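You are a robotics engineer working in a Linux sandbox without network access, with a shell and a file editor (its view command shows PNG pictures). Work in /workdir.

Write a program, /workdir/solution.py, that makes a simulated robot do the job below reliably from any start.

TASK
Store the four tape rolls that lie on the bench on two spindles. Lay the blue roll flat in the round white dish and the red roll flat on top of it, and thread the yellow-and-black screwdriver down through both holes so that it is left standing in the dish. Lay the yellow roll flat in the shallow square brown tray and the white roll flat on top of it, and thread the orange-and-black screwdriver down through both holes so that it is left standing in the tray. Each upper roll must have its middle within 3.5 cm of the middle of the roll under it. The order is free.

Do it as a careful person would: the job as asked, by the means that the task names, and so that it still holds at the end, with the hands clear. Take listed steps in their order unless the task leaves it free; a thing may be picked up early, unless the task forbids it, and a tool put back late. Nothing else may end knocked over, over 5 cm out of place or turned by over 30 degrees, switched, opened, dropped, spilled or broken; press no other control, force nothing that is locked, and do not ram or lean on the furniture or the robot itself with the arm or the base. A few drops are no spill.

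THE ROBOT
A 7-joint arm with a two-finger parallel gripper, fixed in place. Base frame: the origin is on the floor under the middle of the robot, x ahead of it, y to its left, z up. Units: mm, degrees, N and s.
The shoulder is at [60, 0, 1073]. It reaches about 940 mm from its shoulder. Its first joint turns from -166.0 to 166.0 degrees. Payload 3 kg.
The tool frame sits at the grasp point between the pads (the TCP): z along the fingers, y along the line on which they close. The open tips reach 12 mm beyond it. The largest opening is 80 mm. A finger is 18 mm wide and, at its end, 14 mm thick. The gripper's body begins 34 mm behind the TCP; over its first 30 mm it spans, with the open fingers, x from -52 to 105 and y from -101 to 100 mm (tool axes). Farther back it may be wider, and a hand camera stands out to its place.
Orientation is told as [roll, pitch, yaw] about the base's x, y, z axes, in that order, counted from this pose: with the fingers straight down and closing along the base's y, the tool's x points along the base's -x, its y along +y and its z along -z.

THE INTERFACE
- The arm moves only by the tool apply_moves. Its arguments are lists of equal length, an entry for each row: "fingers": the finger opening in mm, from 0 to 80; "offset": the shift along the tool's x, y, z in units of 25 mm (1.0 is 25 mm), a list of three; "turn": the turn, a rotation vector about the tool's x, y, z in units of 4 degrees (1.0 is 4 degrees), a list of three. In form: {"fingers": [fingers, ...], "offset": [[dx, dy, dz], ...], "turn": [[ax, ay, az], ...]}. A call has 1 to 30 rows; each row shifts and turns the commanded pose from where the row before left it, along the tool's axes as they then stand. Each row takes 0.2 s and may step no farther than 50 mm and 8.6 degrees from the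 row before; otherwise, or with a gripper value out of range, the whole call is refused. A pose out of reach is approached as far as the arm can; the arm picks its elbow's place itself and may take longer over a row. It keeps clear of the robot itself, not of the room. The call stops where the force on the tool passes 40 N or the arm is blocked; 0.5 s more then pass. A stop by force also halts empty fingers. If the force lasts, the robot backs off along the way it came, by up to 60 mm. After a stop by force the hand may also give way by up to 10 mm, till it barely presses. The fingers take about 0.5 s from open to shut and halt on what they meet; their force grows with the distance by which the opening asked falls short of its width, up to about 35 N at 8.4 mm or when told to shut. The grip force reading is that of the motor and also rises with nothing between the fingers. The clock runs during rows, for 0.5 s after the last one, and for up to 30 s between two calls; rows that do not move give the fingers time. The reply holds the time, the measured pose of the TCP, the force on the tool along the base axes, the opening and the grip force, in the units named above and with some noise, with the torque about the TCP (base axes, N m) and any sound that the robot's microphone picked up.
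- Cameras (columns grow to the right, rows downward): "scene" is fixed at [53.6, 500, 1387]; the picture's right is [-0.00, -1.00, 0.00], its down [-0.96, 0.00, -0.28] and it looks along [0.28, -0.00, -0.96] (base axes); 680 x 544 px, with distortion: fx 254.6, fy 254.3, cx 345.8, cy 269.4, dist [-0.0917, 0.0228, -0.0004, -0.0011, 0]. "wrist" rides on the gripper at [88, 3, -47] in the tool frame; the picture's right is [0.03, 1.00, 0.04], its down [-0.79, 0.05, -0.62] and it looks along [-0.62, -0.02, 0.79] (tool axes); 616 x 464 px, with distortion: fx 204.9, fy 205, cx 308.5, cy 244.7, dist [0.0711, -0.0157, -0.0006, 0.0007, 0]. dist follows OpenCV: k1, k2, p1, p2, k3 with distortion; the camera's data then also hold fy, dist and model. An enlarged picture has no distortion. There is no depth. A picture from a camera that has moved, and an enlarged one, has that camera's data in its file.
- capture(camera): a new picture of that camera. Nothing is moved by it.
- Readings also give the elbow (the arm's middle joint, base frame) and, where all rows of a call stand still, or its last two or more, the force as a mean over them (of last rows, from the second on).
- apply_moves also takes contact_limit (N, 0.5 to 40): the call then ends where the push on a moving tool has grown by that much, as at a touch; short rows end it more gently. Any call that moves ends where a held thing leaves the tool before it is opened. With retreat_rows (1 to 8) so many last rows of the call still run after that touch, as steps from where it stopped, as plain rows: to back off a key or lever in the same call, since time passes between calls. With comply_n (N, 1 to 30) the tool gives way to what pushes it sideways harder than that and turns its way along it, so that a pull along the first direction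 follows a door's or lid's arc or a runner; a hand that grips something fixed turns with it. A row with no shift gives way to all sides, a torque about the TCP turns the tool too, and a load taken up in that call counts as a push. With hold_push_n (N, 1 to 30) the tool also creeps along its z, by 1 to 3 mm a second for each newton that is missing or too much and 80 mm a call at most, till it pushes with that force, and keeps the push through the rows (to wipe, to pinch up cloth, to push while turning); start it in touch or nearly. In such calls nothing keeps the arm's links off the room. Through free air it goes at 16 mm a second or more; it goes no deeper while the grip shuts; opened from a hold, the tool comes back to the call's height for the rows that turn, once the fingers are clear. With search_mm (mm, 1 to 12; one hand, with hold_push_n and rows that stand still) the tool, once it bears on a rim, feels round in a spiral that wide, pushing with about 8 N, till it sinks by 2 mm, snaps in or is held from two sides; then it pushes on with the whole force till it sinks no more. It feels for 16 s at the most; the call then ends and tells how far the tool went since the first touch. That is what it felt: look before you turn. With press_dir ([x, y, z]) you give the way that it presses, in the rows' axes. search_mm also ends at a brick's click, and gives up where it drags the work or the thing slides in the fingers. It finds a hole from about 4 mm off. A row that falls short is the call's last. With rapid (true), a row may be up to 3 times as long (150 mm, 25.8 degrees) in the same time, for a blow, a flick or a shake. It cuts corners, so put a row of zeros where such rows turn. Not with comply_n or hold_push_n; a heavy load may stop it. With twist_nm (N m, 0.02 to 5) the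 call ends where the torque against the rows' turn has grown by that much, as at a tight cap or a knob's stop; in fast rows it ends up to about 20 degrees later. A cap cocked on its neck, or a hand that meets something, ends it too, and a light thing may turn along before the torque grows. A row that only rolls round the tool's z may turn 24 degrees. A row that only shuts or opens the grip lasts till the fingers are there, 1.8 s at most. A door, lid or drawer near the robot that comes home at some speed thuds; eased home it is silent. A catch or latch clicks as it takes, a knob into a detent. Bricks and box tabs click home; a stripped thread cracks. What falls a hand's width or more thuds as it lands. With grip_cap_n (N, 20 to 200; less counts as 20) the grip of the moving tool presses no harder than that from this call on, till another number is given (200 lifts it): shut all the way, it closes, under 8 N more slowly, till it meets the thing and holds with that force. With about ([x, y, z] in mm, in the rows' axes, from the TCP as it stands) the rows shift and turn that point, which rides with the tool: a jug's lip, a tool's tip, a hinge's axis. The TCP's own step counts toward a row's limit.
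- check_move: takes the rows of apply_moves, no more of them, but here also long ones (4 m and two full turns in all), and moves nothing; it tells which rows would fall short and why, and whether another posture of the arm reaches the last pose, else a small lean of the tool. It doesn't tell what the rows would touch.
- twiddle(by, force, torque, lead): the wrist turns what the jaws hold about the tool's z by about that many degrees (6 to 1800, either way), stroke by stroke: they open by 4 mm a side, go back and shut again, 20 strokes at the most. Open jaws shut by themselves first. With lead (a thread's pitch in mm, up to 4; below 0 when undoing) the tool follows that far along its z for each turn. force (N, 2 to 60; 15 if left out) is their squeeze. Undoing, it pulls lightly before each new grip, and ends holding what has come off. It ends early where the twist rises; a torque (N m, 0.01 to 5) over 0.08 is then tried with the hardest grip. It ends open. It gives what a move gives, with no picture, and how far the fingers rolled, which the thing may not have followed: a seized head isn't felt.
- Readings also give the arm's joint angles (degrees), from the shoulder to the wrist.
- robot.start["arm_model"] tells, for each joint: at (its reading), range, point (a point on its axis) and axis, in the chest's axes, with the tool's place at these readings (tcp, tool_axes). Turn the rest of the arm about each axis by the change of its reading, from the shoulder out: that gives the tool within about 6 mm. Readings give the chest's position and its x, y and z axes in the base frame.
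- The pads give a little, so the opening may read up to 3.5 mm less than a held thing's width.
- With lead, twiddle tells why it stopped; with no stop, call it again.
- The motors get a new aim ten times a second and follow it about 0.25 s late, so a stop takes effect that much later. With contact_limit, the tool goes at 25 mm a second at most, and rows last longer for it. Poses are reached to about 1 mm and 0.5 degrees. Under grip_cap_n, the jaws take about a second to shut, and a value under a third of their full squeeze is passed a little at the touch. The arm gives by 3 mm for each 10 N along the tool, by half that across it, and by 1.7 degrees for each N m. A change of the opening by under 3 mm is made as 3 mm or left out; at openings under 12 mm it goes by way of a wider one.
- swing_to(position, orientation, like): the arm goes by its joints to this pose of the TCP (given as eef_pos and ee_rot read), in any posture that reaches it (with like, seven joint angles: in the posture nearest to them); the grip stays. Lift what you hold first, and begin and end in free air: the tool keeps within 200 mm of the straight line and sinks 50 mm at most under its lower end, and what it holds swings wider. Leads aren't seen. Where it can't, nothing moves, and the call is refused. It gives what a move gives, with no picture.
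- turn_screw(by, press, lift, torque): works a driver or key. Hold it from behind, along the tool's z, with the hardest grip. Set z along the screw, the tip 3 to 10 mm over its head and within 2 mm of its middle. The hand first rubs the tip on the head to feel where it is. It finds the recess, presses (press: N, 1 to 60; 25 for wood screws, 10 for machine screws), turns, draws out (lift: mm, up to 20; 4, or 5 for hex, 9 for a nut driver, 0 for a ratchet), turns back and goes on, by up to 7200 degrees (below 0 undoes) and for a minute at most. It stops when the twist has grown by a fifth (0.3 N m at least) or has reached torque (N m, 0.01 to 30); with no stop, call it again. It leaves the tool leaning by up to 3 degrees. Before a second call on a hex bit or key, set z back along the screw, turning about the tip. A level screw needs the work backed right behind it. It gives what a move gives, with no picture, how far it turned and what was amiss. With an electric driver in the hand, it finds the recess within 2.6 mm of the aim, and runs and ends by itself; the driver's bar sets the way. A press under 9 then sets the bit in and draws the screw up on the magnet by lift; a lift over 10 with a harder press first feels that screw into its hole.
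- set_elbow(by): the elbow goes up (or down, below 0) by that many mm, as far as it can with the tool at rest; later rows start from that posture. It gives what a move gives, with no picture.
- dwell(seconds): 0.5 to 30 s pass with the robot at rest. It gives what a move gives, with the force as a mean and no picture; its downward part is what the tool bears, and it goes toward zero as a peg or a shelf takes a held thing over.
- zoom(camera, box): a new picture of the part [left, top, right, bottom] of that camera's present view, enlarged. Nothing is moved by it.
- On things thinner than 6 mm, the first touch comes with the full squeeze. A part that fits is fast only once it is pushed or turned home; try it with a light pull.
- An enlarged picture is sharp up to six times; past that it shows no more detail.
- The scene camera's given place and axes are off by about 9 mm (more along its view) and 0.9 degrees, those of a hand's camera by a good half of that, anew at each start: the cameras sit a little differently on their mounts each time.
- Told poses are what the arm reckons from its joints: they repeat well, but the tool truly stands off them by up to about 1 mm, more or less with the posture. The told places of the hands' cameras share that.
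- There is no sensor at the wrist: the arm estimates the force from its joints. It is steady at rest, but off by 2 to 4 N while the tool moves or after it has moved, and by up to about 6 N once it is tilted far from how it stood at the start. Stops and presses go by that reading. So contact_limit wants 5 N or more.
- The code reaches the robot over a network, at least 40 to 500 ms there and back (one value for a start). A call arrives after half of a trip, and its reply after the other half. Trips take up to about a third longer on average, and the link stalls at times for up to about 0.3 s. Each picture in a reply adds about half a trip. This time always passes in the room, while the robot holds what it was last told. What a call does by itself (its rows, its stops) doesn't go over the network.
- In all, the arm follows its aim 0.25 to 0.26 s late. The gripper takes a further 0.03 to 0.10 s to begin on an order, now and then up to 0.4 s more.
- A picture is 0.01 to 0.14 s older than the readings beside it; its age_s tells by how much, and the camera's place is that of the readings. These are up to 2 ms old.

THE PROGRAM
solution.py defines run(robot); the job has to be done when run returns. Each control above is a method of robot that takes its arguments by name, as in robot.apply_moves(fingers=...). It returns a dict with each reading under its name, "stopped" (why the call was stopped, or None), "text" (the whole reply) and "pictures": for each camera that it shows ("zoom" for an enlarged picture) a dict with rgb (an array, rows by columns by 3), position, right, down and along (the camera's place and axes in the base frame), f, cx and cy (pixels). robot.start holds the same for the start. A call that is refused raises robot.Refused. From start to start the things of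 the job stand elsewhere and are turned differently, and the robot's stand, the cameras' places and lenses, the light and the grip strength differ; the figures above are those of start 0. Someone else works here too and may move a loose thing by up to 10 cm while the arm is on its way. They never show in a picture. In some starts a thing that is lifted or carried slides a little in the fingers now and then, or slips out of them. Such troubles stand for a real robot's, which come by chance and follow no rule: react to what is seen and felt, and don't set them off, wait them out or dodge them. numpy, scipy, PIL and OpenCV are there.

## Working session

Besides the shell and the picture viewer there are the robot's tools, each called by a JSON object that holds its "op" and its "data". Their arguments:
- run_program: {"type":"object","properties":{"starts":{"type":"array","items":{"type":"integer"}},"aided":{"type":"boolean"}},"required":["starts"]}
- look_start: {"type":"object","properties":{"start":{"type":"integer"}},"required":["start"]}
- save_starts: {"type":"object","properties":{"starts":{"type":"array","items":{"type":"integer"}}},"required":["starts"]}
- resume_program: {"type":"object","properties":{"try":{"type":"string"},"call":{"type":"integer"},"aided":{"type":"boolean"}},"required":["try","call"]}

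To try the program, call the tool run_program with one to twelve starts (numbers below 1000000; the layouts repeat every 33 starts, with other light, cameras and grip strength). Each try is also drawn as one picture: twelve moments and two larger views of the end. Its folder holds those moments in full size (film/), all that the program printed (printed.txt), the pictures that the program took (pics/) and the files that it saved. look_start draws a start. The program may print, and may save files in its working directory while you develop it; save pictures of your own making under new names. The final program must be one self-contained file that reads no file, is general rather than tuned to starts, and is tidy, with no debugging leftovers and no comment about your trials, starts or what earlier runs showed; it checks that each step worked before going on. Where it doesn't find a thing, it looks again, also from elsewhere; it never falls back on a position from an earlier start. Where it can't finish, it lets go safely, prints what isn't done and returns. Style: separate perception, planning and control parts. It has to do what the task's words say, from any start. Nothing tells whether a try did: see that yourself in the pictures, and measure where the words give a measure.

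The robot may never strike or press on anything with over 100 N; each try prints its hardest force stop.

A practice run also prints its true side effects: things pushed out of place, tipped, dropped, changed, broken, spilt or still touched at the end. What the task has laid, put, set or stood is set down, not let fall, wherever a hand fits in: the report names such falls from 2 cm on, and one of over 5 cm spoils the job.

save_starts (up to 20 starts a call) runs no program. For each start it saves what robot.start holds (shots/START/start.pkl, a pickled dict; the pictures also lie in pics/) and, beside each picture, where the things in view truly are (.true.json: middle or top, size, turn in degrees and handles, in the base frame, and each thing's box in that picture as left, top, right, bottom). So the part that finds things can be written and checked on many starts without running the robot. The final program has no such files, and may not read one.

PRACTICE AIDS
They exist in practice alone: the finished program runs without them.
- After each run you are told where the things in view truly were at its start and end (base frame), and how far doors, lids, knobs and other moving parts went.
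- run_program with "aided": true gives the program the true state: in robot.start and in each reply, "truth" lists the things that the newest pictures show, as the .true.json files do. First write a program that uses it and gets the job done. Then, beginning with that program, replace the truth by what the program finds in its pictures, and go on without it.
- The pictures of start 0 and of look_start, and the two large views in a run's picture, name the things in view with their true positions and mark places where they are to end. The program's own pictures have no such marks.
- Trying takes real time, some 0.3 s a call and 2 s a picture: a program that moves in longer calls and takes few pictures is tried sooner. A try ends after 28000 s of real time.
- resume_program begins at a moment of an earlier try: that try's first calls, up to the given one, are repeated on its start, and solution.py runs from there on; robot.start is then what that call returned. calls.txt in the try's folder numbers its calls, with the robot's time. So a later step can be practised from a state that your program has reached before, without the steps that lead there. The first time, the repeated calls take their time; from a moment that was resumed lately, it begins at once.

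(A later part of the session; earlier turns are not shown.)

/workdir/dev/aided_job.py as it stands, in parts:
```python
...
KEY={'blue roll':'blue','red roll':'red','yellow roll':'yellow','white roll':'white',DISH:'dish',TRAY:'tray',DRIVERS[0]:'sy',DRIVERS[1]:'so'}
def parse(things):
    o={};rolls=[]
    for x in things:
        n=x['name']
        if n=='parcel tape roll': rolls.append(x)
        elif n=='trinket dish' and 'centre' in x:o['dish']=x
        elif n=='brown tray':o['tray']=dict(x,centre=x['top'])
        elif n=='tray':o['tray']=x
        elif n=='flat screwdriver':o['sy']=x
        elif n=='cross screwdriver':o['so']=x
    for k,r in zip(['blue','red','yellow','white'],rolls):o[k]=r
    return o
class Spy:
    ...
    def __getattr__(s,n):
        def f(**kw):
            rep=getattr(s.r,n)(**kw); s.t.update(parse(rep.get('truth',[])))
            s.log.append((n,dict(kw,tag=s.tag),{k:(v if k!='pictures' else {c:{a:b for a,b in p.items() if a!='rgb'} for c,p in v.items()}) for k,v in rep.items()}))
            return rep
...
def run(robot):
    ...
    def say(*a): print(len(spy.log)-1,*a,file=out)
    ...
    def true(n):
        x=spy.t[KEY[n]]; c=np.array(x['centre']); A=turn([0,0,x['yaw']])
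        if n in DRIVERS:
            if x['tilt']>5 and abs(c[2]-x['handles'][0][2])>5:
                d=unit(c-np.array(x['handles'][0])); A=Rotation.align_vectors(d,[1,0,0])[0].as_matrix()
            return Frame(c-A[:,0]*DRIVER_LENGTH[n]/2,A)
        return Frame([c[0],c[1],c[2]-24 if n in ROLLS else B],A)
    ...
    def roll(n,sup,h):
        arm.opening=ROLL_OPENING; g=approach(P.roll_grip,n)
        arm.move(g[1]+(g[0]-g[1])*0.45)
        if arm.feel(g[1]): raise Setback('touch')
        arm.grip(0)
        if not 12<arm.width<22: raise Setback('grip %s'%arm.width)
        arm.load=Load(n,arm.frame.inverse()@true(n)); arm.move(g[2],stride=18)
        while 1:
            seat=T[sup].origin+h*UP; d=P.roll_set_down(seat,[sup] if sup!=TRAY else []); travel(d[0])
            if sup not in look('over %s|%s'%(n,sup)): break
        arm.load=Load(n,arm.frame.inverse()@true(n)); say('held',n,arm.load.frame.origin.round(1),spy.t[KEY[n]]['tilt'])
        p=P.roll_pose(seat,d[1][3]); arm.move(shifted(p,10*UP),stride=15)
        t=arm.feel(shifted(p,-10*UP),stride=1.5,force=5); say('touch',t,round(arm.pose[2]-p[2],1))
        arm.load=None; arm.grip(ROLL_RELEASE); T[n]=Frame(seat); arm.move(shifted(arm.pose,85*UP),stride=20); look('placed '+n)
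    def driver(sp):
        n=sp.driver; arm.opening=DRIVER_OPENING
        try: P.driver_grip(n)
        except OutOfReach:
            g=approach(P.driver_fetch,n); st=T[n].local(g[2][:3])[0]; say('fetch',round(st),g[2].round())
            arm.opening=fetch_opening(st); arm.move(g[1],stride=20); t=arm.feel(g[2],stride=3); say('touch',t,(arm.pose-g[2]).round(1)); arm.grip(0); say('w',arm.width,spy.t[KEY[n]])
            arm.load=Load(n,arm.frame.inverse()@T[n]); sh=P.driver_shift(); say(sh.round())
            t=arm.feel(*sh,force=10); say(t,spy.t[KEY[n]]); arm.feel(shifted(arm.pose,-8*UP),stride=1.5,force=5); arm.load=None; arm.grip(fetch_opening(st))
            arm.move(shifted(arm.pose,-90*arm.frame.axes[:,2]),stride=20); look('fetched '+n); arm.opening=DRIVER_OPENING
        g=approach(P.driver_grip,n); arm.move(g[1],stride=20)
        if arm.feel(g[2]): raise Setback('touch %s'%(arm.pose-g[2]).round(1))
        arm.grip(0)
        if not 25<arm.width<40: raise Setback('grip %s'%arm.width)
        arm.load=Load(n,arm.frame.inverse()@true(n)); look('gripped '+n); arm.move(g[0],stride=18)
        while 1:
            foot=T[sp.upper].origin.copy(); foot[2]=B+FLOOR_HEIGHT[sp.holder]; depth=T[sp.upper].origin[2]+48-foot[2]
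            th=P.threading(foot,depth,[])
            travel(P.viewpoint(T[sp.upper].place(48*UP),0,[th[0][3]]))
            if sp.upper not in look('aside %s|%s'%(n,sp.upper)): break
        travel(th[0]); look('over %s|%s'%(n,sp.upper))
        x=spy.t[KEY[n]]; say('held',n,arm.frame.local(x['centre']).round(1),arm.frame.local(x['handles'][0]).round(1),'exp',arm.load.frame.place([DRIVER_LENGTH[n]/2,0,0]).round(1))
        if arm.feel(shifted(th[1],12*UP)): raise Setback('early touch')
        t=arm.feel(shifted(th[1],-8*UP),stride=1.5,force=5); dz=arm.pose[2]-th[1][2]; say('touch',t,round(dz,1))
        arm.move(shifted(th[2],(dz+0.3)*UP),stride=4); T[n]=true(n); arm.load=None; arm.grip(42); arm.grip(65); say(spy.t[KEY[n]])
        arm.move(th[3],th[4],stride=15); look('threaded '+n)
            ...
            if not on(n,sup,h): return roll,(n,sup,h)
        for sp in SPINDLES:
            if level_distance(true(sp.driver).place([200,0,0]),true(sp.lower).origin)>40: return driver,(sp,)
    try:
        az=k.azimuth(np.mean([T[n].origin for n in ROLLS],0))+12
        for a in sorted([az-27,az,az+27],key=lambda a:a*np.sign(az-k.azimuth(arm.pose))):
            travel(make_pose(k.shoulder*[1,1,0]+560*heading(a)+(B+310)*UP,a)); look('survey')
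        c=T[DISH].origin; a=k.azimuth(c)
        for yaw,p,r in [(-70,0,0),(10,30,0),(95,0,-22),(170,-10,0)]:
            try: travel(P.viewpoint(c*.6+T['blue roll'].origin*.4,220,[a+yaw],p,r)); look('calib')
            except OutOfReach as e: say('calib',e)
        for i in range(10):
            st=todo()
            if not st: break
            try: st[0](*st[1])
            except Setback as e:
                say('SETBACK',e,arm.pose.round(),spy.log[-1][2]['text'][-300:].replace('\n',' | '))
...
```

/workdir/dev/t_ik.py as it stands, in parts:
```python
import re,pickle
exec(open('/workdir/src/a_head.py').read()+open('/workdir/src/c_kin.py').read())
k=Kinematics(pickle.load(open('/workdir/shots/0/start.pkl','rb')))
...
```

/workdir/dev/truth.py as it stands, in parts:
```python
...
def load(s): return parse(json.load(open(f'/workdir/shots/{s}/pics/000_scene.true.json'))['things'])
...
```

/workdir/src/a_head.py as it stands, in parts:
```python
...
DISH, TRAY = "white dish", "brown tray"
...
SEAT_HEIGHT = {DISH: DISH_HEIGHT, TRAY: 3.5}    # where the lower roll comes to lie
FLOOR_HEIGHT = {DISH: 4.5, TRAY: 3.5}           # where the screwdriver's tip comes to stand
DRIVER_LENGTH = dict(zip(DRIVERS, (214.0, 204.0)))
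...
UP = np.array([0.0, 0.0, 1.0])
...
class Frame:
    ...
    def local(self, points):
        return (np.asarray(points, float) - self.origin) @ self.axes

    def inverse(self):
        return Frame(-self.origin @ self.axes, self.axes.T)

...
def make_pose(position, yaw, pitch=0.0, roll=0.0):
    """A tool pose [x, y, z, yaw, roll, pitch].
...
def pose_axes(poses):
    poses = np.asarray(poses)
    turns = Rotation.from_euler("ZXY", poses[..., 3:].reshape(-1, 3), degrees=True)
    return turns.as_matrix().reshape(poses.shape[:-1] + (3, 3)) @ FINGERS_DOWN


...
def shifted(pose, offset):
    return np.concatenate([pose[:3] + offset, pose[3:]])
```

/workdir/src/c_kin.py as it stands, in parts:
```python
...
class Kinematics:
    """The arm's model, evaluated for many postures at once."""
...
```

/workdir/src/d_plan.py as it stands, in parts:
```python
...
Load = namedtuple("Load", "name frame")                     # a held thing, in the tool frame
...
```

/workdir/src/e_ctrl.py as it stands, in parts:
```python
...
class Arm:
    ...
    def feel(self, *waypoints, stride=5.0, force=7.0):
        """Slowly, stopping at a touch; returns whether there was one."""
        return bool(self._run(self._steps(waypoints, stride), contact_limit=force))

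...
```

{"op": "run_program", "data": {"starts": [4,2], "aided": true}}

```text
start 4: the program ran to its end; ended at 132 s after 76 calls; force stops 0; side effects: none; picture: runs/007_start4/film.png
truly, at the start (base frame, mm): parcel tape roll middle [655.0, 231.0, 851.0], turned -118.0 degrees; trinket dish middle [647.0, 408.0, 839.0], turned -131.0 degrees; parcel tape roll middle [851.0, 90.0, 851.0], turned 19.0 degrees; flat screwdriver middle [278.0, 711.0, 842.0], turned -130.0 degrees; trinket dish top [647.0, 408.0, 835.0], turned -131.0 degrees; parcel tape roll middle [345.0, 574.0, 851.0], turned -39.0 degrees; brown tray top [502.0, 515.0, 830.0], turned -135.0 degrees; parcel tape roll middle [796.0, 286.0, 851.0], turned 30.0 degrees; cross screwdriver middle [205.0, 868.0, 842.0], turned 173.0 degrees
truly, at the end (base frame, mm): parcel tape roll middle [660.0, 400.0, 875.0], turned 121.0 degrees; trinket dish middle [647.0, 408.0, 839.0], turned -128.0 degrees; parcel tape roll middle [645.0, 405.0, 923.0], turned 12.0 degrees; flat screwdriver middle [278.0, 711.0, 842.0], turned -130.0 degrees; trinket dish top [647.0, 408.0, 835.0], turned -128.0 degrees; parcel tape roll middle [502.0, 516.0, 855.0], turned -1.0 degrees; brown tray top [502.0, 515.0, 830.0], turned -135.0 degrees; parcel tape roll middle [502.0, 515.0, 903.0], turned 33.0 degrees; cross screwdriver middle [205.0, 868.0, 842.0], turned 173.0 degrees
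truly, parts that move: order carton front flap turns from 0 (shut) to 170 (open) degrees: 159.5 at the start, 159.5 to 159.5 on the way, 159.5 at the end; order carton right flap turns from 0 (shut) to 170 (open) degrees: 122.1 at the start, 122.1 to 122.1 on the way, 122.1 at the end; order carton left flap turns from 0 (shut) to 170 (open) degrees: 151 at the start, 151 to 151 on the way, 151 at the end; postal scale tare button slides from 0 (shut) to 3 (open) mm: -0 at the start, -0 to -0 on the way, -0 at the end; postal scale power switch turns from -10 (shut) to 10 (open) degrees: -10 at the start, -10 to -10 on the way, -10 at the end; barcode scanner power switch turns from -10 (shut) to 10 (open) degrees: -10 at the start, -10 to -10 on the way, -10 at the end

start 2: the program ran to its end; ended at 38 s after 21 calls; force stops 0; side effects: order carton front was changed; tape x21 is still touched; picture: runs/007_start2/film.png
truly, at the start (base frame, mm): parcel tape roll middle [608.0, 259.0, 844.0], turned 35.0 degrees; trinket dish middle [640.0, 454.0, 832.0], turned 82.0 degrees; parcel tape roll middle [791.0, 117.0, 844.0], turned -127.0 degrees; flat screwdriver middle [261.0, 716.0, 835.0], turned -137.0 degrees; trinket dish top [640.0, 454.0, 828.0], turned 82.0 degrees; parcel tape roll middle [347.0, 619.0, 844.0], turned 112.0 degrees; brown tray top [491.0, 539.0, 823.0], turned -124.0 degrees; parcel tape roll middle [773.0, 365.0, 844.0], turned 123.0 degrees; cross screwdriver middle [186.0, 891.0, 835.0], turned 146.0 degrees
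truly, at the end (base frame, mm): parcel tape roll middle [650.0, 514.0, 926.0], turned -100.0 degrees; trinket dish middle [640.0, 454.0, 832.0], turned 82.0 degrees; flat screwdriver middle [261.0, 716.0, 835.0], turned -137.0 degrees; trinket dish top [640.0, 454.0, 828.0], turned 82.0 degrees; parcel tape roll middle [347.0, 619.0, 844.0], turned 112.0 degrees; brown tray top [491.0, 539.0, 823.0], turned -124.0 degrees; parcel tape roll middle [773.0, 365.0, 844.0], turned 123.0 degrees; cross screwdriver middle [186.0, 891.0, 835.0], turned 146.0 degrees; order carton front flap middle [786.0, 518.0, 982.0], turned to 117.0 degrees (shut 0.0, open 170.0); earphones box middle [630.0, 647.0, 837.0], turned -36.0 degrees; order carton middle [867.0, 582.0, 880.0], turned -52.0 degrees; order carton left flap middle [771.0, 704.0, 974.0], turned to 128.3 degrees (shut 0.0, open 170.0); tray middle [491.0, 539.0, 835.0], turned -124.0 degrees; order carton right flap middle [959.0, 464.0, 978.0], turned to 118.2 degrees (shut 0.0, open 170.0); bike lamp box middle [521.0, 731.0, 842.0], turned -41.0 degrees; order carton back flap middle [953.0, 649.0, 979.0], turned to 125.8 degrees (shut 0.0, open 170.0)
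truly, parts that move: order carton front flap turns from 0 (shut) to 170 (open) degrees: 147.6 at the start, 117 to 147.6 on the way, 117 at the end; order carton left flap turns from 0 (shut) to 170 (open) degrees: 128.3 at the start, 128.3 to 128.3 on the way, 128.3 at the end; postal scale tare button slides from 0 (shut) to 3 (open) mm: -0 at the start, -0 to -0 on the way, -0 at the end; order carton right flap turns from 0 (shut) to 170 (open) degrees: 118.2 at the start, 118.2 to 118.2 on the way, 118.2 at the end; order carton back flap turns from 0 (shut) to 170 (open) degrees: 125.8 at the start, 125.8 to 125.8 on the way, 125.8 at the end
```

```bash
cd /workdir; for d in $(ls -d runs/* | tail -n 2); do echo $d; cut -c1-330 $d/dev.txt; done
```

```text
runs/007_start2
8 calib no clear way to get a view
20 held blue roll [194.7   1.4 103.9] 0
21 SETBACK the arm fell short of a pose [690. 501. 936.  68.  -0.  -0.] .2, 1098.0] | out of reach, approached as far as the arm can: row 5 (row 5: the arm is stretched; short by 8.0 mm and 0.0 degrees) | joints allow a turn about the tool's z of: [150.0, -180.0] | chest position: [0.1, 0.0, 1073.2] | chest axes: [[1.0, 0.0001, 
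21 FATAL no clear way to travel
runs/007_start4
8 calib no clear way to get a view
20 held blue roll [-1.2 43.4 34.3] 1
22 touch True -0.5
33 held yellow roll [  2.2 -43.   33.9] 0
35 touch True 1.1
46 held white roll [-0.3 43.6 34.1] 0
48 touch True 0.0
59 held red roll [  0.  -43.   35.5] 0
61 touch True -1.7
64 moved blue roll [647. 408. 851.] [660. 400. 851.]
64 SETBACK no clear way to grip the blue roll [ 621.  443. 1017.   34.   -0.   -0.] taken
66 {'dish': ([647.0, 408.0, 839.0], 0), 'sy': ([278.0, 711.0, 842.0], 0), 'tray': ([502.0, 515.0, 842.0], 0), 'so': ([205.0, 868.0, 842.0], 0), 'blue': ([660.0, 400.0, 875.0], 0), 'red': ([645.0, 405.0, 923.0], 0), 'yellow': ([502.0, 516.0, 855.0], 0), 'white': ([502.0, 515.0, 903.0], 0)}
66 SETBACK no clear way to grip the blue roll [ 606.  430. 1077.   34.   -0.    0.] taken
68 {'dish': ([647.0, 408.0, 839.0], 0), 'sy': ([278.0, 711.0, 842.0], 0), 'tray': ([502.0, 515.0, 842.0], 0), 'so': ([205.0, 868.0, 842.0], 0), 'blue': ([660.0, 400.0, 875.0], 0), 'red': ([645.0, 405.0, 923.0], 0), 'yellow': ([502.0, 516.0, 855.0], 0), 'white': ([502.0, 515.0, 903.0], 0)}
68 SETBACK no clear way to grip the blue roll [ 590.  418. 1137.   34.   -0.   -0.] taken
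70 {'dish': ([647.0, 408.0, 839.0], 0), 'sy': ([278.0, 711.0, 842.0], 0), 'tray': ([502.0, 515.0, 842.0], 0), 'so': ([205.0, 868.0, 842.0], 0), 'blue': ([660.0, 400.0, 875.0], 0), 'red': ([645.0, 405.0, 923.0], 0), 'yellow': ([502.0, 516.0, 855.0], 0), 'white': ([502.0, 515.0, 903.0], 0)}
70 SETBACK no clear way to grip the blue roll [ 575.  405. 1196.   34.   -0.   -0.] taken
72 {'dish': ([647.0, 408.0, 839.0], 0), 'sy': ([278.0, 711.0, 842.0], 0), 'tray': ([502.0, 515.0, 842.0], 0), 'so': ([205.0, 868.0, 842.0], 0), 'blue': ([660.0, 400.0, 875.0], 0), 'red': ([645.0, 405.0, 923.0], 0), 'yellow': ([502.0, 516.0, 855.0], 0), 'white': ([502.0, 515.0, 903.0], 0)}
72 SETBACK no clear way to grip the blue roll [ 559.  392. 1257.   34.   -0.   -0.] taken
74 {'dish': ([647.0, 408.0, 839.0], 0), 'sy': ([278.0, 711.0, 842.0], 0), 'tray': ([502.0, 515.0, 830.0], None), 'so': ([205.0, 868.0, 842.0], 0), 'blue': ([660.0, 400.0, 875.0], 0), 'red': ([645.0, 405.0, 923.0], 0), 'yellow': ([502.0, 516.0, 855.0], 0), 'white': ([502.0, 515.0, 903.0], 0)}
74 SETBACK no clear way to grip the blue roll [ 543.  380. 1317.   34.   -0.   -0.] taken
76 {'dish': ([647.0, 408.0, 839.0], 0), 'sy': ([278.0, 711.0, 842.0], 0), 'tray': ([502.0, 515.0, 830.0], None), 'so': ([205.0, 868.0, 842.0], 0), 'blue': ([660.0, 400.0, 875.0], 0), 'red': ([645.0, 405.0, 923.0], 0), 'yellow': ([502.0, 516.0, 855.0], 0), 'white': ([502.0, 515.0, 903.0], 0)}
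76 FATAL no clear way to travel
```

```bash
cd /workdir; cat > dev/lg.py <<'E'
import pickle,sys
L=pickle.load(open(sys.argv[1]+'/log.pkl','rb'))
key=sys.argv[4] if len(sys.argv)>4 else 'roll'
for i in range(int(sys.argv[2]),min(len(L),int(sys.argv[3]))):
    n,kw,r=L[i]
    print(i,n[:5],kw.get('tag',''),r.get('time',''),r.get('eef_pos',''),r.get('width',''),(r.get('stopped') or '')[:60],[(*map(int,x['centre']),int(x['yaw']),x['tilt']) for x in r.get('truth',[]) if key in x['name'] and 'centre' in x][:int(sys.argv[5]) if len(sys.argv)>5 else 9])
E
python3 dev/lg.py runs/007_start4 12 28 roll 1;python3 dev/lg.py runs/007_start4 58 65 roll 2; python3 - <<'E'
import pickle
L=pickle.load(open('/workdir/runs/007_start4/log.pkl','rb'))
prev=None
for i,(n,kw,r) in enumerate(L):
    x=[x for x in r.get('truth',[]) if 'roll' in x['name']]
    if x and 24<i<64 and x[0]['centre']!=prev: print(i,n,kw.get('tag'),r.get('eef_pos'),len(x),x[0]['centre'],x[0]['yaw']); prev=x[0]['centre']
E
```

```text
12 captu calib     [(655, 231, 851, -118, 0)]
13 apply  26.8 [639.6, 272.6, 941.3] 37.8  [(655, 231, 851, -118, 0)]
14 captu hover blue roll     [(655, 231, 851, -118, 0)]
15 apply  28.4 [639.1, 270.9, 897.2] 37.8  [(655, 231, 851, -118, 0)]
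16 apply  30.8 [639.0, 271.5, 860.7] 37.8  [(655, 231, 851, -118, 0)]
17 apply  32.4 [639.2, 271.6, 861.1] 16.5  [(653, 230, 851, -121, 0)]
18 apply  34.0 [638.7, 271.6, 931.0] 16.5  [(653, 230, 921, -121, 0)]
19 apply  38.9 [685.7, 388.2, 930.8] 16.5  [(647, 407, 920, 103, 1)]
20 captu over blue roll|white dish     [(647, 407, 920, 103, 1)]
21 apply  40.7 [685.1, 389.0, 895.5] 16.5  [(647, 409, 885, 103, 1)]
22 apply  43.6 [685.3, 388.6, 885.3] 16.5 stopped in row 11: the force on the tool changed by as much  [(647, 408, 875, 103, 0)]
23 apply  45.2 [685.2, 388.7, 885.3] 26.7  [(647, 408, 875, 103, 0)]
24 apply  47.2 [685.0, 388.3, 970.2] 26.7  [(647, 408, 875, 103, 0)]
25 captu placed blue roll     [(647, 408, 875, 103, 0)]
26 apply  51.1 [306.6, 593.5, 943.0] 37.5  [(647, 408, 875, 103, 0)]
27 captu hover yellow roll     [(647, 408, 875, 103, 0)]
58 apply  110.3 [623.4, 443.4, 973.3] 16.5  [(647, 408, 875, 103, 0), (649, 408, 962, 16, 0)]
59 captu over red roll|blue roll     [(647, 408, 875, 103, 0), (648, 408, 962, 16, 0)]
60 apply  112.0 [622.7, 444.2, 944.3] 16.5  [(647, 408, 875, 103, 0), (648, 408, 933, 16, 0)]
61 apply  115.2 [621.9, 443.3, 932.6] 16.5 stopped in row 12: the force on the tool changed by as much  [(660, 400, 875, 121, 1), (645, 405, 923, 12, 1)]
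62 apply  116.6 [621.8, 443.3, 932.5] 27.3  [(660, 400, 875, 121, 0), (645, 405, 923, 12, 0)]
63 apply  118.4 [621.4, 443.1, 1017.3] 27.3  [(660, 400, 875, 121, 0), (645, 405, 923, 12, 0)]
64 captu placed red roll     [(660, 400, 875, 121, 0), (645, 405, 923, 12, 0)]
25 capture placed blue roll None 4 [647.0, 408.0, 875.0] 103.0
61 apply_moves  [621.9, 443.3, 932.6] 4 [660.0, 400.0, 875.0] 121.0
```

View /workdir/runs/007_start4/film.png

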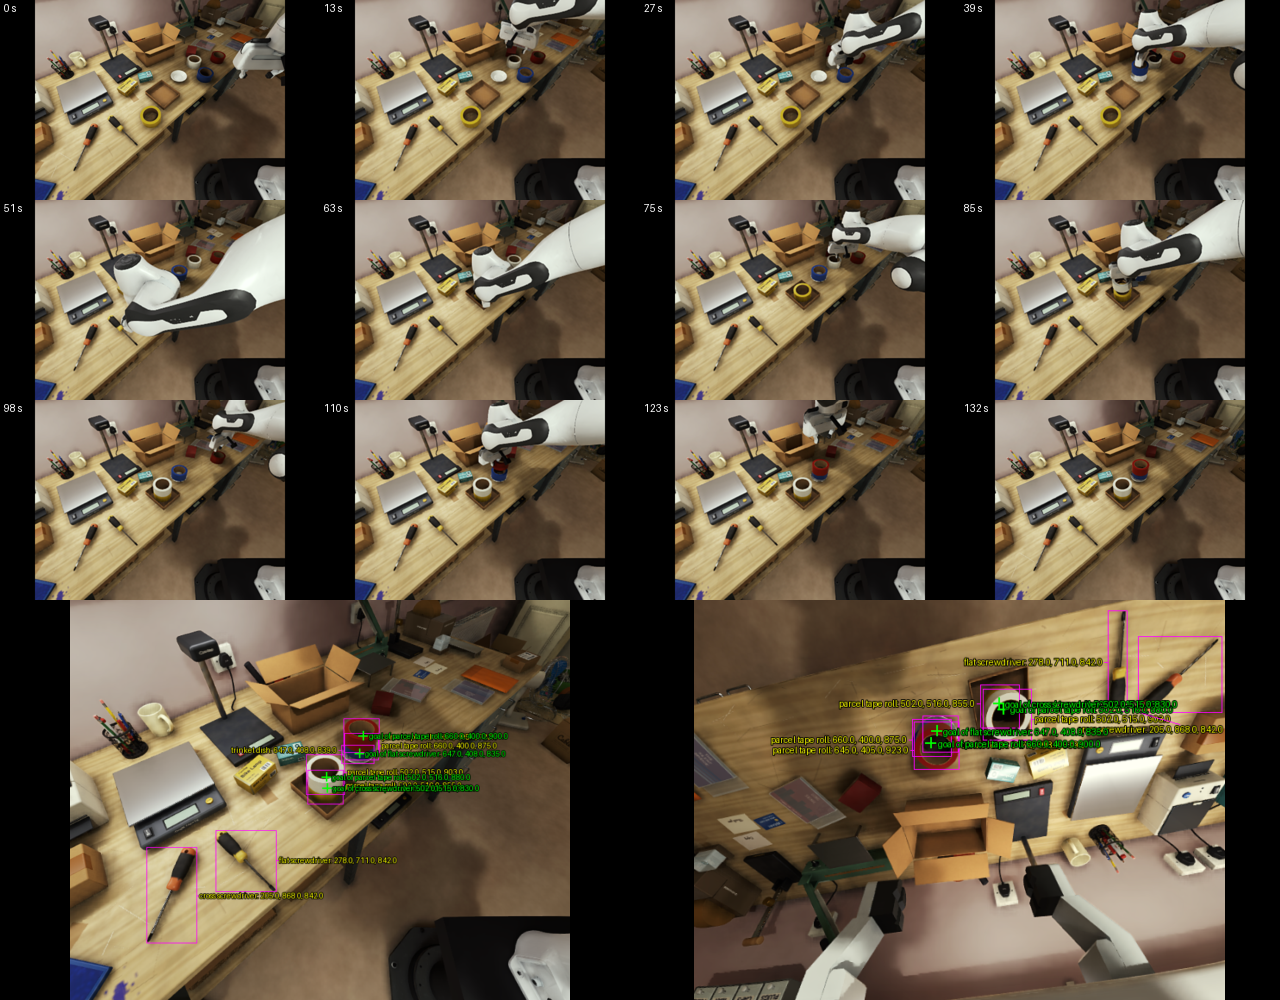

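```bash
cd /workdir
python3 - <<'E'
s=open('/workdir/dev/aided_job.py').read()
s=s.replace("def parse(things):","def parse(things,prev=None):")
s=s.replace("""    for k,r in zip(['blue','red','yellow','white'],rolls):o[k]=r
""","""    names=['blue','red','yellow','white']
    if 0<len(rolls)<4 and prev:
        import itertools
        names=min(itertools.combinations(names,len(rolls)),key=lambda c:sum(np.linalg.norm(np.subtract(prev[k]['centre'],r['centre']))**.3 for k,r in zip(c,rolls)))
    for k,r in zip(names,rolls):o[k]=r
""")
s=s.replace("parse(rep.get('truth',[])))","parse(rep.get('truth',[]),s.t))")
s=s.replace("t=arm.feel(shifted(p,-10*UP),stride=1.5,force=5); say","t=arm.feel(shifted(p,0.3*UP),stride=1.5,force=5); say")
s=s.replace("(10,30,0)","(10,22,0)")
open('/workdir/dev/aided_job.py','w').write(s)
E
cat src/a_head.py src/c_kin.py src/d_plan.py src/e_ctrl.py dev/aided_job.py > solution.py
cat > dev/t1.py <<'E'
from t_plan import *
s=4
st=pickle.load(open(f'/workdir/shots/{s}/start.pkl','rb')); k=Kinematics(st)
L=pickle.load(open('/workdir/runs/007_start4/log.pkl','rb'))
for i in range(1,12):
    print(i,L[i][0],L[i][2].get('eef_pos'),L[i][2].get('ee_rot'),L[i][2].get('joint angles'))
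print(pose_axes(make_pose([0,0,0],0,30)))
E
cd dev; python3 t1.py
```

```text
1 apply_moves [608.9, 108.9, 1137.0] [0.2, 0.2, 11.0] [21.5, -0.1, -10.3, 108.8, 0.2, 71.5, 0.2]
2 capture None None None
3 apply_moves [500.8, 344.2, 1136.5] [-0.4, -0.1, 38.5] [33.7, -0.3, 4.4, 109.1, -0.4, 71.0, -0.2]
4 capture None None None
5 apply_moves [295.4, 509.8, 1137.3] [-0.1, 0.1, 64.9] [46.3, 0.2, 18.9, 108.5, -0.1, 71.4, 0.4]
6 capture None None None
7 apply_moves [656.7, 332.4, 1044.7] [0.1, 0.3, -35.2] [32.8, 25.3, -4.6, 87.4, 2.5, 67.4, 62.9]
8 capture None None None
9 apply_moves [582.1, 291.6, 1031.4] [-22.2, 0.0, 130.0] [16.7, 2.9, 12.2, 128.8, 7.9, 26.9, -107.5]
10 capture None None None
11 apply_moves [677.9, 348.7, 1044.1] [0.1, -10.2, -155.3] [20.6, 40.8, 14.2, 61.6, -8.0, 88.7, -171.6]
[[-1.  0. -0.]
 [ 0.  1.  0.]
 [ 0.  0. -1.]]
```

```bash
cd /workdir; sed -i 's/\[(-70,0,0),(10,22,0),(95,0,-22),(170,-10,0)\]/[(-70,0,20),(10,0,-25),(95,0,-22),(170,25,0)]/' dev/aided_job.py; cat src/a_head.py src/c_kin.py src/d_plan.py src/e_ctrl.py dev/aided_job.py > solution.py
```

```text
(no output)
```

{"op": "run_program", "data": {"starts": [4,2,17], "aided": true}}

```text
start 4: the program ran to its end; ended at 230 s after 118 calls; force stops 0; side effects: none; picture: runs/008_start4/film.png
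truly, at the start (base frame, mm): parcel tape roll middle [655.0, 231.0, 851.0], turned -118.0 degrees; trinket dish middle [647.0, 408.0, 839.0], turned -131.0 degrees; parcel tape roll middle [851.0, 90.0, 851.0], turned 19.0 degrees; flat screwdriver middle [278.0, 711.0, 842.0], turned -130.0 degrees; trinket dish top [647.0, 408.0, 835.0], turned -131.0 degrees; parcel tape roll middle [345.0, 574.0, 851.0], turned -39.0 degrees; brown tray top [502.0, 515.0, 830.0], turned -135.0 degrees; parcel tape roll middle [796.0, 286.0, 851.0], turned 30.0 degrees; cross screwdriver middle [205.0, 868.0, 842.0], turned 173.0 degrees
truly, at the end (base frame, mm): parcel tape roll middle [647.0, 408.0, 875.0], turned 103.0 degrees; trinket dish middle [647.0, 408.0, 839.0], turned -131.0 degrees; parcel tape roll middle [646.0, 409.0, 923.0], turned 17.0 degrees; flat screwdriver middle [665.0, 413.0, 942.0], turned -169.0 degrees; parcel tape roll middle [501.0, 516.0, 855.0], turned -3.0 degrees; brown tray top [502.0, 515.0, 830.0], turned -135.0 degrees; parcel tape roll middle [503.0, 516.0, 903.0], turned 33.0 degrees; cross screwdriver middle [534.0, 510.0, 930.0], turned 169.0 degrees; tray middle [502.0, 515.0, 842.0], turned -135.0 degrees; earphones box middle [646.0, 633.0, 844.0], turned -71.0 degrees; bike lamp box middle [550.0, 730.0, 849.0], turned -34.0 degrees; order carton front flap middle [802.0, 507.0, 967.0], turned to 159.5 degrees (shut 0.0, open 170.0); order carton left flap middle [806.0, 713.0, 969.0], turned to 151.0 degrees (shut 0.0, open 170.0); postal scale tare button middle [444.0, 842.0, 856.0], slid to -0.0 (shut 0.0, open 3.0); barcode scanner power switch middle [643.0, 801.0, 850.0], turned to -10.0 degrees (shut -10.0, open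 10.0)
truly, parts that move: order carton front flap turns from 0 (shut) to 170 (open) degrees: 159.5 at the start, 159.5 to 159.5 on the way, 159.5 at the end; order carton right flap turns from 0 (shut) to 170 (open) degrees: 122.1 at the start, 122.1 to 122.1 on the way, 122.1 at the end; order carton left flap turns from 0 (shut) to 170 (open) degrees: 151 at the start, 151 to 151 on the way, 151 at the end; postal scale tare button slides from 0 (shut) to 3 (open) mm: -0 at the start, -0 to -0 on the way, -0 at the end; postal scale power switch turns from -10 (shut) to 10 (open) degrees: -10 at the start, -10 to -10 on the way, -10 at the end; barcode scanner power switch turns from -10 (shut) to 10 (open) degrees: -10 at the start, -10 to -10 on the way, -10 at the end

start 2: the program ran to its end; ended at 52 s after 28 calls; force stops 0; side effects: order carton front was changed; tape x21 was dropped, not set down; tape x21 doesn't lie flat; parcel tape roll was let fall 5 cm into its place; picture: runs/008_start2/film.png
truly, at the start (base frame, mm): parcel tape roll middle [608.0, 259.0, 844.0], turned 35.0 degrees; trinket dish middle [640.0, 454.0, 832.0], turned 82.0 degrees; parcel tape roll middle [791.0, 117.0, 844.0], turned -127.0 degrees; flat screwdriver middle [261.0, 716.0, 835.0], turned -137.0 degrees; trinket dish top [640.0, 454.0, 828.0], turned 82.0 degrees; parcel tape roll middle [347.0, 619.0, 844.0], turned 112.0 degrees; brown tray top [491.0, 539.0, 823.0], turned -124.0 degrees; parcel tape roll middle [773.0, 365.0, 844.0], turned 123.0 degrees; cross screwdriver middle [186.0, 891.0, 835.0], turned 146.0 degrees
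truly, at the end (base frame, mm): parcel tape roll middle [659.0, 552.0, 856.0], turned -97.0 degrees; trinket dish middle [639.0, 452.0, 832.0], turned 80.0 degrees; parcel tape roll middle [791.0, 117.0, 844.0], turned -127.0 degrees; flat screwdriver middle [261.0, 716.0, 835.0], turned -137.0 degrees; trinket dish top [639.0, 452.0, 828.0], turned 80.0 degrees; parcel tape roll middle [347.0, 619.0, 844.0], turned 112.0 degrees; brown tray top [491.0, 539.0, 823.0], turned -124.0 degrees; parcel tape roll middle [773.0, 365.0, 844.0], turned 123.0 degrees; cross screwdriver middle [186.0, 891.0, 835.0], turned 146.0 degrees; order carton front flap middle [793.0, 486.0, 986.0], turned to 94.2 degrees (shut 0.0, open 170.0); order carton left flap middle [750.0, 660.0, 974.0], turned to 128.3 degrees (shut 0.0, open 170.0); order carton right flap middle [959.0, 438.0, 978.0], turned to 118.2 degrees (shut 0.0, open 170.0); order carton middle [857.0, 547.0, 880.0], turned -47.0 degrees; tray middle [491.0, 539.0, 835.0], turned -124.0 degrees; earphones box middle [629.0, 663.0, 837.0], turned -29.0 degrees; order carton back flap middle [936.0, 621.0, 979.0], turned to 125.6 degrees (shut 0.0, open 170.0)
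truly, parts that move: order carton front flap turns from 0 (shut) to 170 (open) degrees: 147.6 at the start, 94.2 to 147.6 on the way, 94.2 at the end; order carton left flap turns from 0 (shut) to 170 (open) degrees: 128.3 at the start, 128.3 to 128.3 on the way, 128.3 at the end; postal scale tare button slides from 0 (shut) to 3 (open) mm: -0 at the start, -0 to -0 on the way, -0 at the end; order carton right flap turns from 0 (shut) to 170 (open) degrees: 118.2 at the start, 118.2 to 118.2 on the way, 118.2 at the end; order carton back flap turns from 0 (shut) to 170 (open) degrees: 125.6 at the start, 125.6 to 125.6 on the way, 125.6 at the end

start 17: the program ran to its end; ended at 43 s after 23 calls; force stops 0; side effects: tape x21 is still touched; picture: runs/008_start17/film.png
truly, at the start (base frame, mm): parcel tape roll middle [609.0, 315.0, 852.0], turned 37.0 degrees; trinket dish middle [579.0, 501.0, 840.0], turned -124.0 degrees; parcel tape roll middle [781.0, 233.0, 852.0], turned 1.0 degrees; flat screwdriver middle [188.0, 757.0, 843.0], turned -137.0 degrees; trinket dish top [579.0, 501.0, 836.0], turned -124.0 degrees; parcel tape roll middle [206.0, 662.0, 852.0], turned -43.0 degrees; brown tray top [385.0, 556.0, 831.0], turned 50.0 degrees; parcel tape roll middle [738.0, 450.0, 852.0], turned -130.0 degrees; cross screwdriver middle [89.0, 864.0, 843.0], turned -173.0 degrees; tray middle [385.0, 556.0, 843.0], turned 50.0 degrees; earphones box middle [480.0, 675.0, 845.0], turned -54.0 degrees
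truly, at the end (base frame, mm): parcel tape roll middle [567.0, 580.0, 933.0], turned -75.0 degrees; trinket dish middle [579.0, 501.0, 840.0], turned -124.0 degrees; parcel tape roll middle [781.0, 233.0, 852.0], turned 1.0 degrees; flat screwdriver middle [188.0, 757.0, 843.0], turned -137.0 degrees; trinket dish top [579.0, 501.0, 836.0], turned -124.0 degrees; parcel tape roll middle [206.0, 662.0, 852.0], turned -43.0 degrees; brown tray top [385.0, 556.0, 831.0], turned 50.0 degrees; cross screwdriver middle [89.0, 864.0, 843.0], turned -173.0 degrees; order carton left flap middle [717.0, 628.0, 988.0], turned to 110.9 degrees (shut 0.0, open 170.0); earphones box middle [480.0, 675.0, 845.0], turned -54.0 degrees; bike lamp box middle [486.0, 778.0, 850.0], turned -7.0 degrees; tray middle [385.0, 556.0, 843.0], turned 50.0 degrees; order carton middle [859.0, 660.0, 888.0], turned 13.0 degrees; order carton front flap middle [883.0, 551.0, 985.0], turned to 130.4 degrees (shut 0.0, open 170.0); order carton back flap middle [834.0, 772.0, 982.0], turned to 137.9 degrees (shut 0.0, open 170.0); barcode scanner power switch middle [512.0, 899.0, 851.0], turned to -10.0 degrees (shut -10.0, open 10.0)
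truly, parts that move: order carton left flap turns from 0 (shut) to 170 (open) degrees: 112.9 at the start, 110.9 to 112.9 on the way, 110.9 at the end; order carton front flap turns from 0 (shut) to 170 (open) degrees: 130.4 at the start, 130.4 to 130.4 on the way, 130.4 at the end; order carton back flap turns from 0 (shut) to 170 (open) degrees: 137.9 at the start, 137.9 to 137.9 on the way, 137.9 at the end; barcode scanner power switch turns from -10 (shut) to 10 (open) degrees: -10 at the start, -10 to -10 on the way, -10 at the end
```

```bash
cd /workdir; for d in $(ls -d runs/* | tail -n 3); do echo $d; cut -c1-250 $d/dev.txt | sed "s/'name.*'centre'//; s/'size.*'yaw'//" | head -n 32; done
```

```text
runs/008_start17
22 held blue roll [188.   28.3 105. ] 0
23 SETBACK the arm fell short of a pose [610. 585. 948.  94.  -0.   0.] , 237.0, 1100.0] | out of reach, approached as far as the arm can: row 6 (row 6: the arm is stretched; short by 5.0 mm and 0.0 degrees) | joints allow a turn about the tool's z o
23 FATAL no clear way to travel
runs/008_start2
22 held blue roll [192.9   1.1 104.4] 0
23 SETBACK the arm fell short of a pose [689. 500. 934.  68.  -0.   0.]  [314.0, 202.1, 1107.1] | out of reach, approached as far as the arm can: row 5 (row 5: the arm is stretched; short by 9.0 mm and 0.0 degrees) | joints allow a turn about the too
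28 END False {'dish': ([639.0, 452.0, 832.0], 0), 'sy': ([261.0, 716.0, 835.0], 0), 'tray': ([491.0, 539.0, 835.0], 0), 'so': ([186.0, 891.0, 835.0], 0), 'blue': ([659.0, 552.0, 856.0], 15), 'red': ([791.0, 117.0, 844.0], 0), 'yellow': ([347.0, 619.0
runs/008_start4
22 held blue roll [-2.3 42.6 34.4] 0
24 touch False 0.6
35 held yellow roll [  0.5 -43.7  35.3] 0
37 touch False 0.9
48 held white roll [-1.1 43.2 34.3] 0
50 touch False 0.0
61 held red roll [ -0.  -44.1  34. ] 0
63 touch False 0.6
78 held yellow screwdriver [-70.7  -0.7  -4.1] [-10.6  -0.6   0. ] exp [-69.8   0.2  -3.4]
80 touch True 4.4
83 {: [665.0, 413.0, 942.0], : -169.0, 'tilt': 79, 'foot_top_z': [834.0, 1050.0], 'handles': [[677.0, 415.0, 1001.0]]}
87 fetch 70 [236. 857. 856. 173. -27.   0.]
89 touch False [ 0.1 -0.7 -0.5  0.   0.  -0.3]
90 w 28.4 {: [205.0, 867.0, 842.0], : 173.0, 'tilt': 0, 'foot_top_z': [827.0, 858.0], 'handles': [[261.0, 860.0, 842.0]]}
90 [[236. 856. 862. 173. -27.  -0.]
 [296. 676. 862. 173. -27.  -0.]]
92 False {: [265.0, 689.0, 847.0], : 172.0, 'tilt': 4, 'foot_top_z': [829.0, 865.0], 'handles': [[321.0, 681.0, 848.0]]}
96 moved orange screwdriver [306. 856. 842.] [366. 674. 842.]
107 held orange screwdriver [-65.3  -0.3   0.9] [-9.1  0.3  1.3] exp [-65.1  -0.3   1.3]
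109 touch True 1.5
112 {: [534.0, 510.0, 930.0], : 169.0, 'tilt': 69, 'foot_top_z': [829.0, 1030.0], 'handles': [[555.0, 506.0, 982.0]]}
114 moved orange screwdriver [ 545.  509. 1032.] [ 572.  503. 1024.]
118 END True {'dish': ([647.0, 408.0, 839.0], 0), 'sy': ([665.0, 413.0, 942.0], 79), 'tray': ([502.0, 515.0, 842.0], 0), 'so': ([534.0, 510.0, 930.0], 69), 'blue': ([647.0, 408.0, 875.0], 0), 'red': ([646.0, 409.0, 923.0], 0), 'yellow': ([501.0, 516.
```

```bash
cd /workdir; python3 - <<'E'
s=open('/workdir/dev/aided_job.py').read()
s=s.replace("""        arm.load=Load(n,arm.frame.inverse()@true(n)); say('held',n""","""        if np.linalg.norm(arm.frame.local(true(n).origin)-arm.load.frame.origin)<30: arm.load=Load(n,arm.frame.inverse()@true(n))
        say('held',n""")
s=s.replace("shifted(th[1],12*UP)","shifted(th[1],10*UP)")
s=s.replace("; say(spy.t[KEY[n]])","; say('tilt',spy.t[KEY[n]]['tilt'])").replace("say('w',arm.width,spy.t[KEY[n]])","say('w',arm.width)").replace("say(t,spy.t[KEY[n]])","say(t,spy.t[KEY[n]]['tilt'])").replace("say(sh.round())","say(sh[1].round())")
open('/workdir/dev/aided_job.py','w').write(s)
s=open('/workdir/src/a_head.py').read()
s=s.replace("FLOOR_HEIGHT = {DISH: 4.5,","FLOOR_HEIGHT = {DISH: 8.0,")
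open('/workdir/src/a_head.py','w').write(s)
E
cat src/a_head.py src/c_kin.py src/d_plan.py src/e_ctrl.py dev/aided_job.py > solution.py
```

```text
(no output)
```

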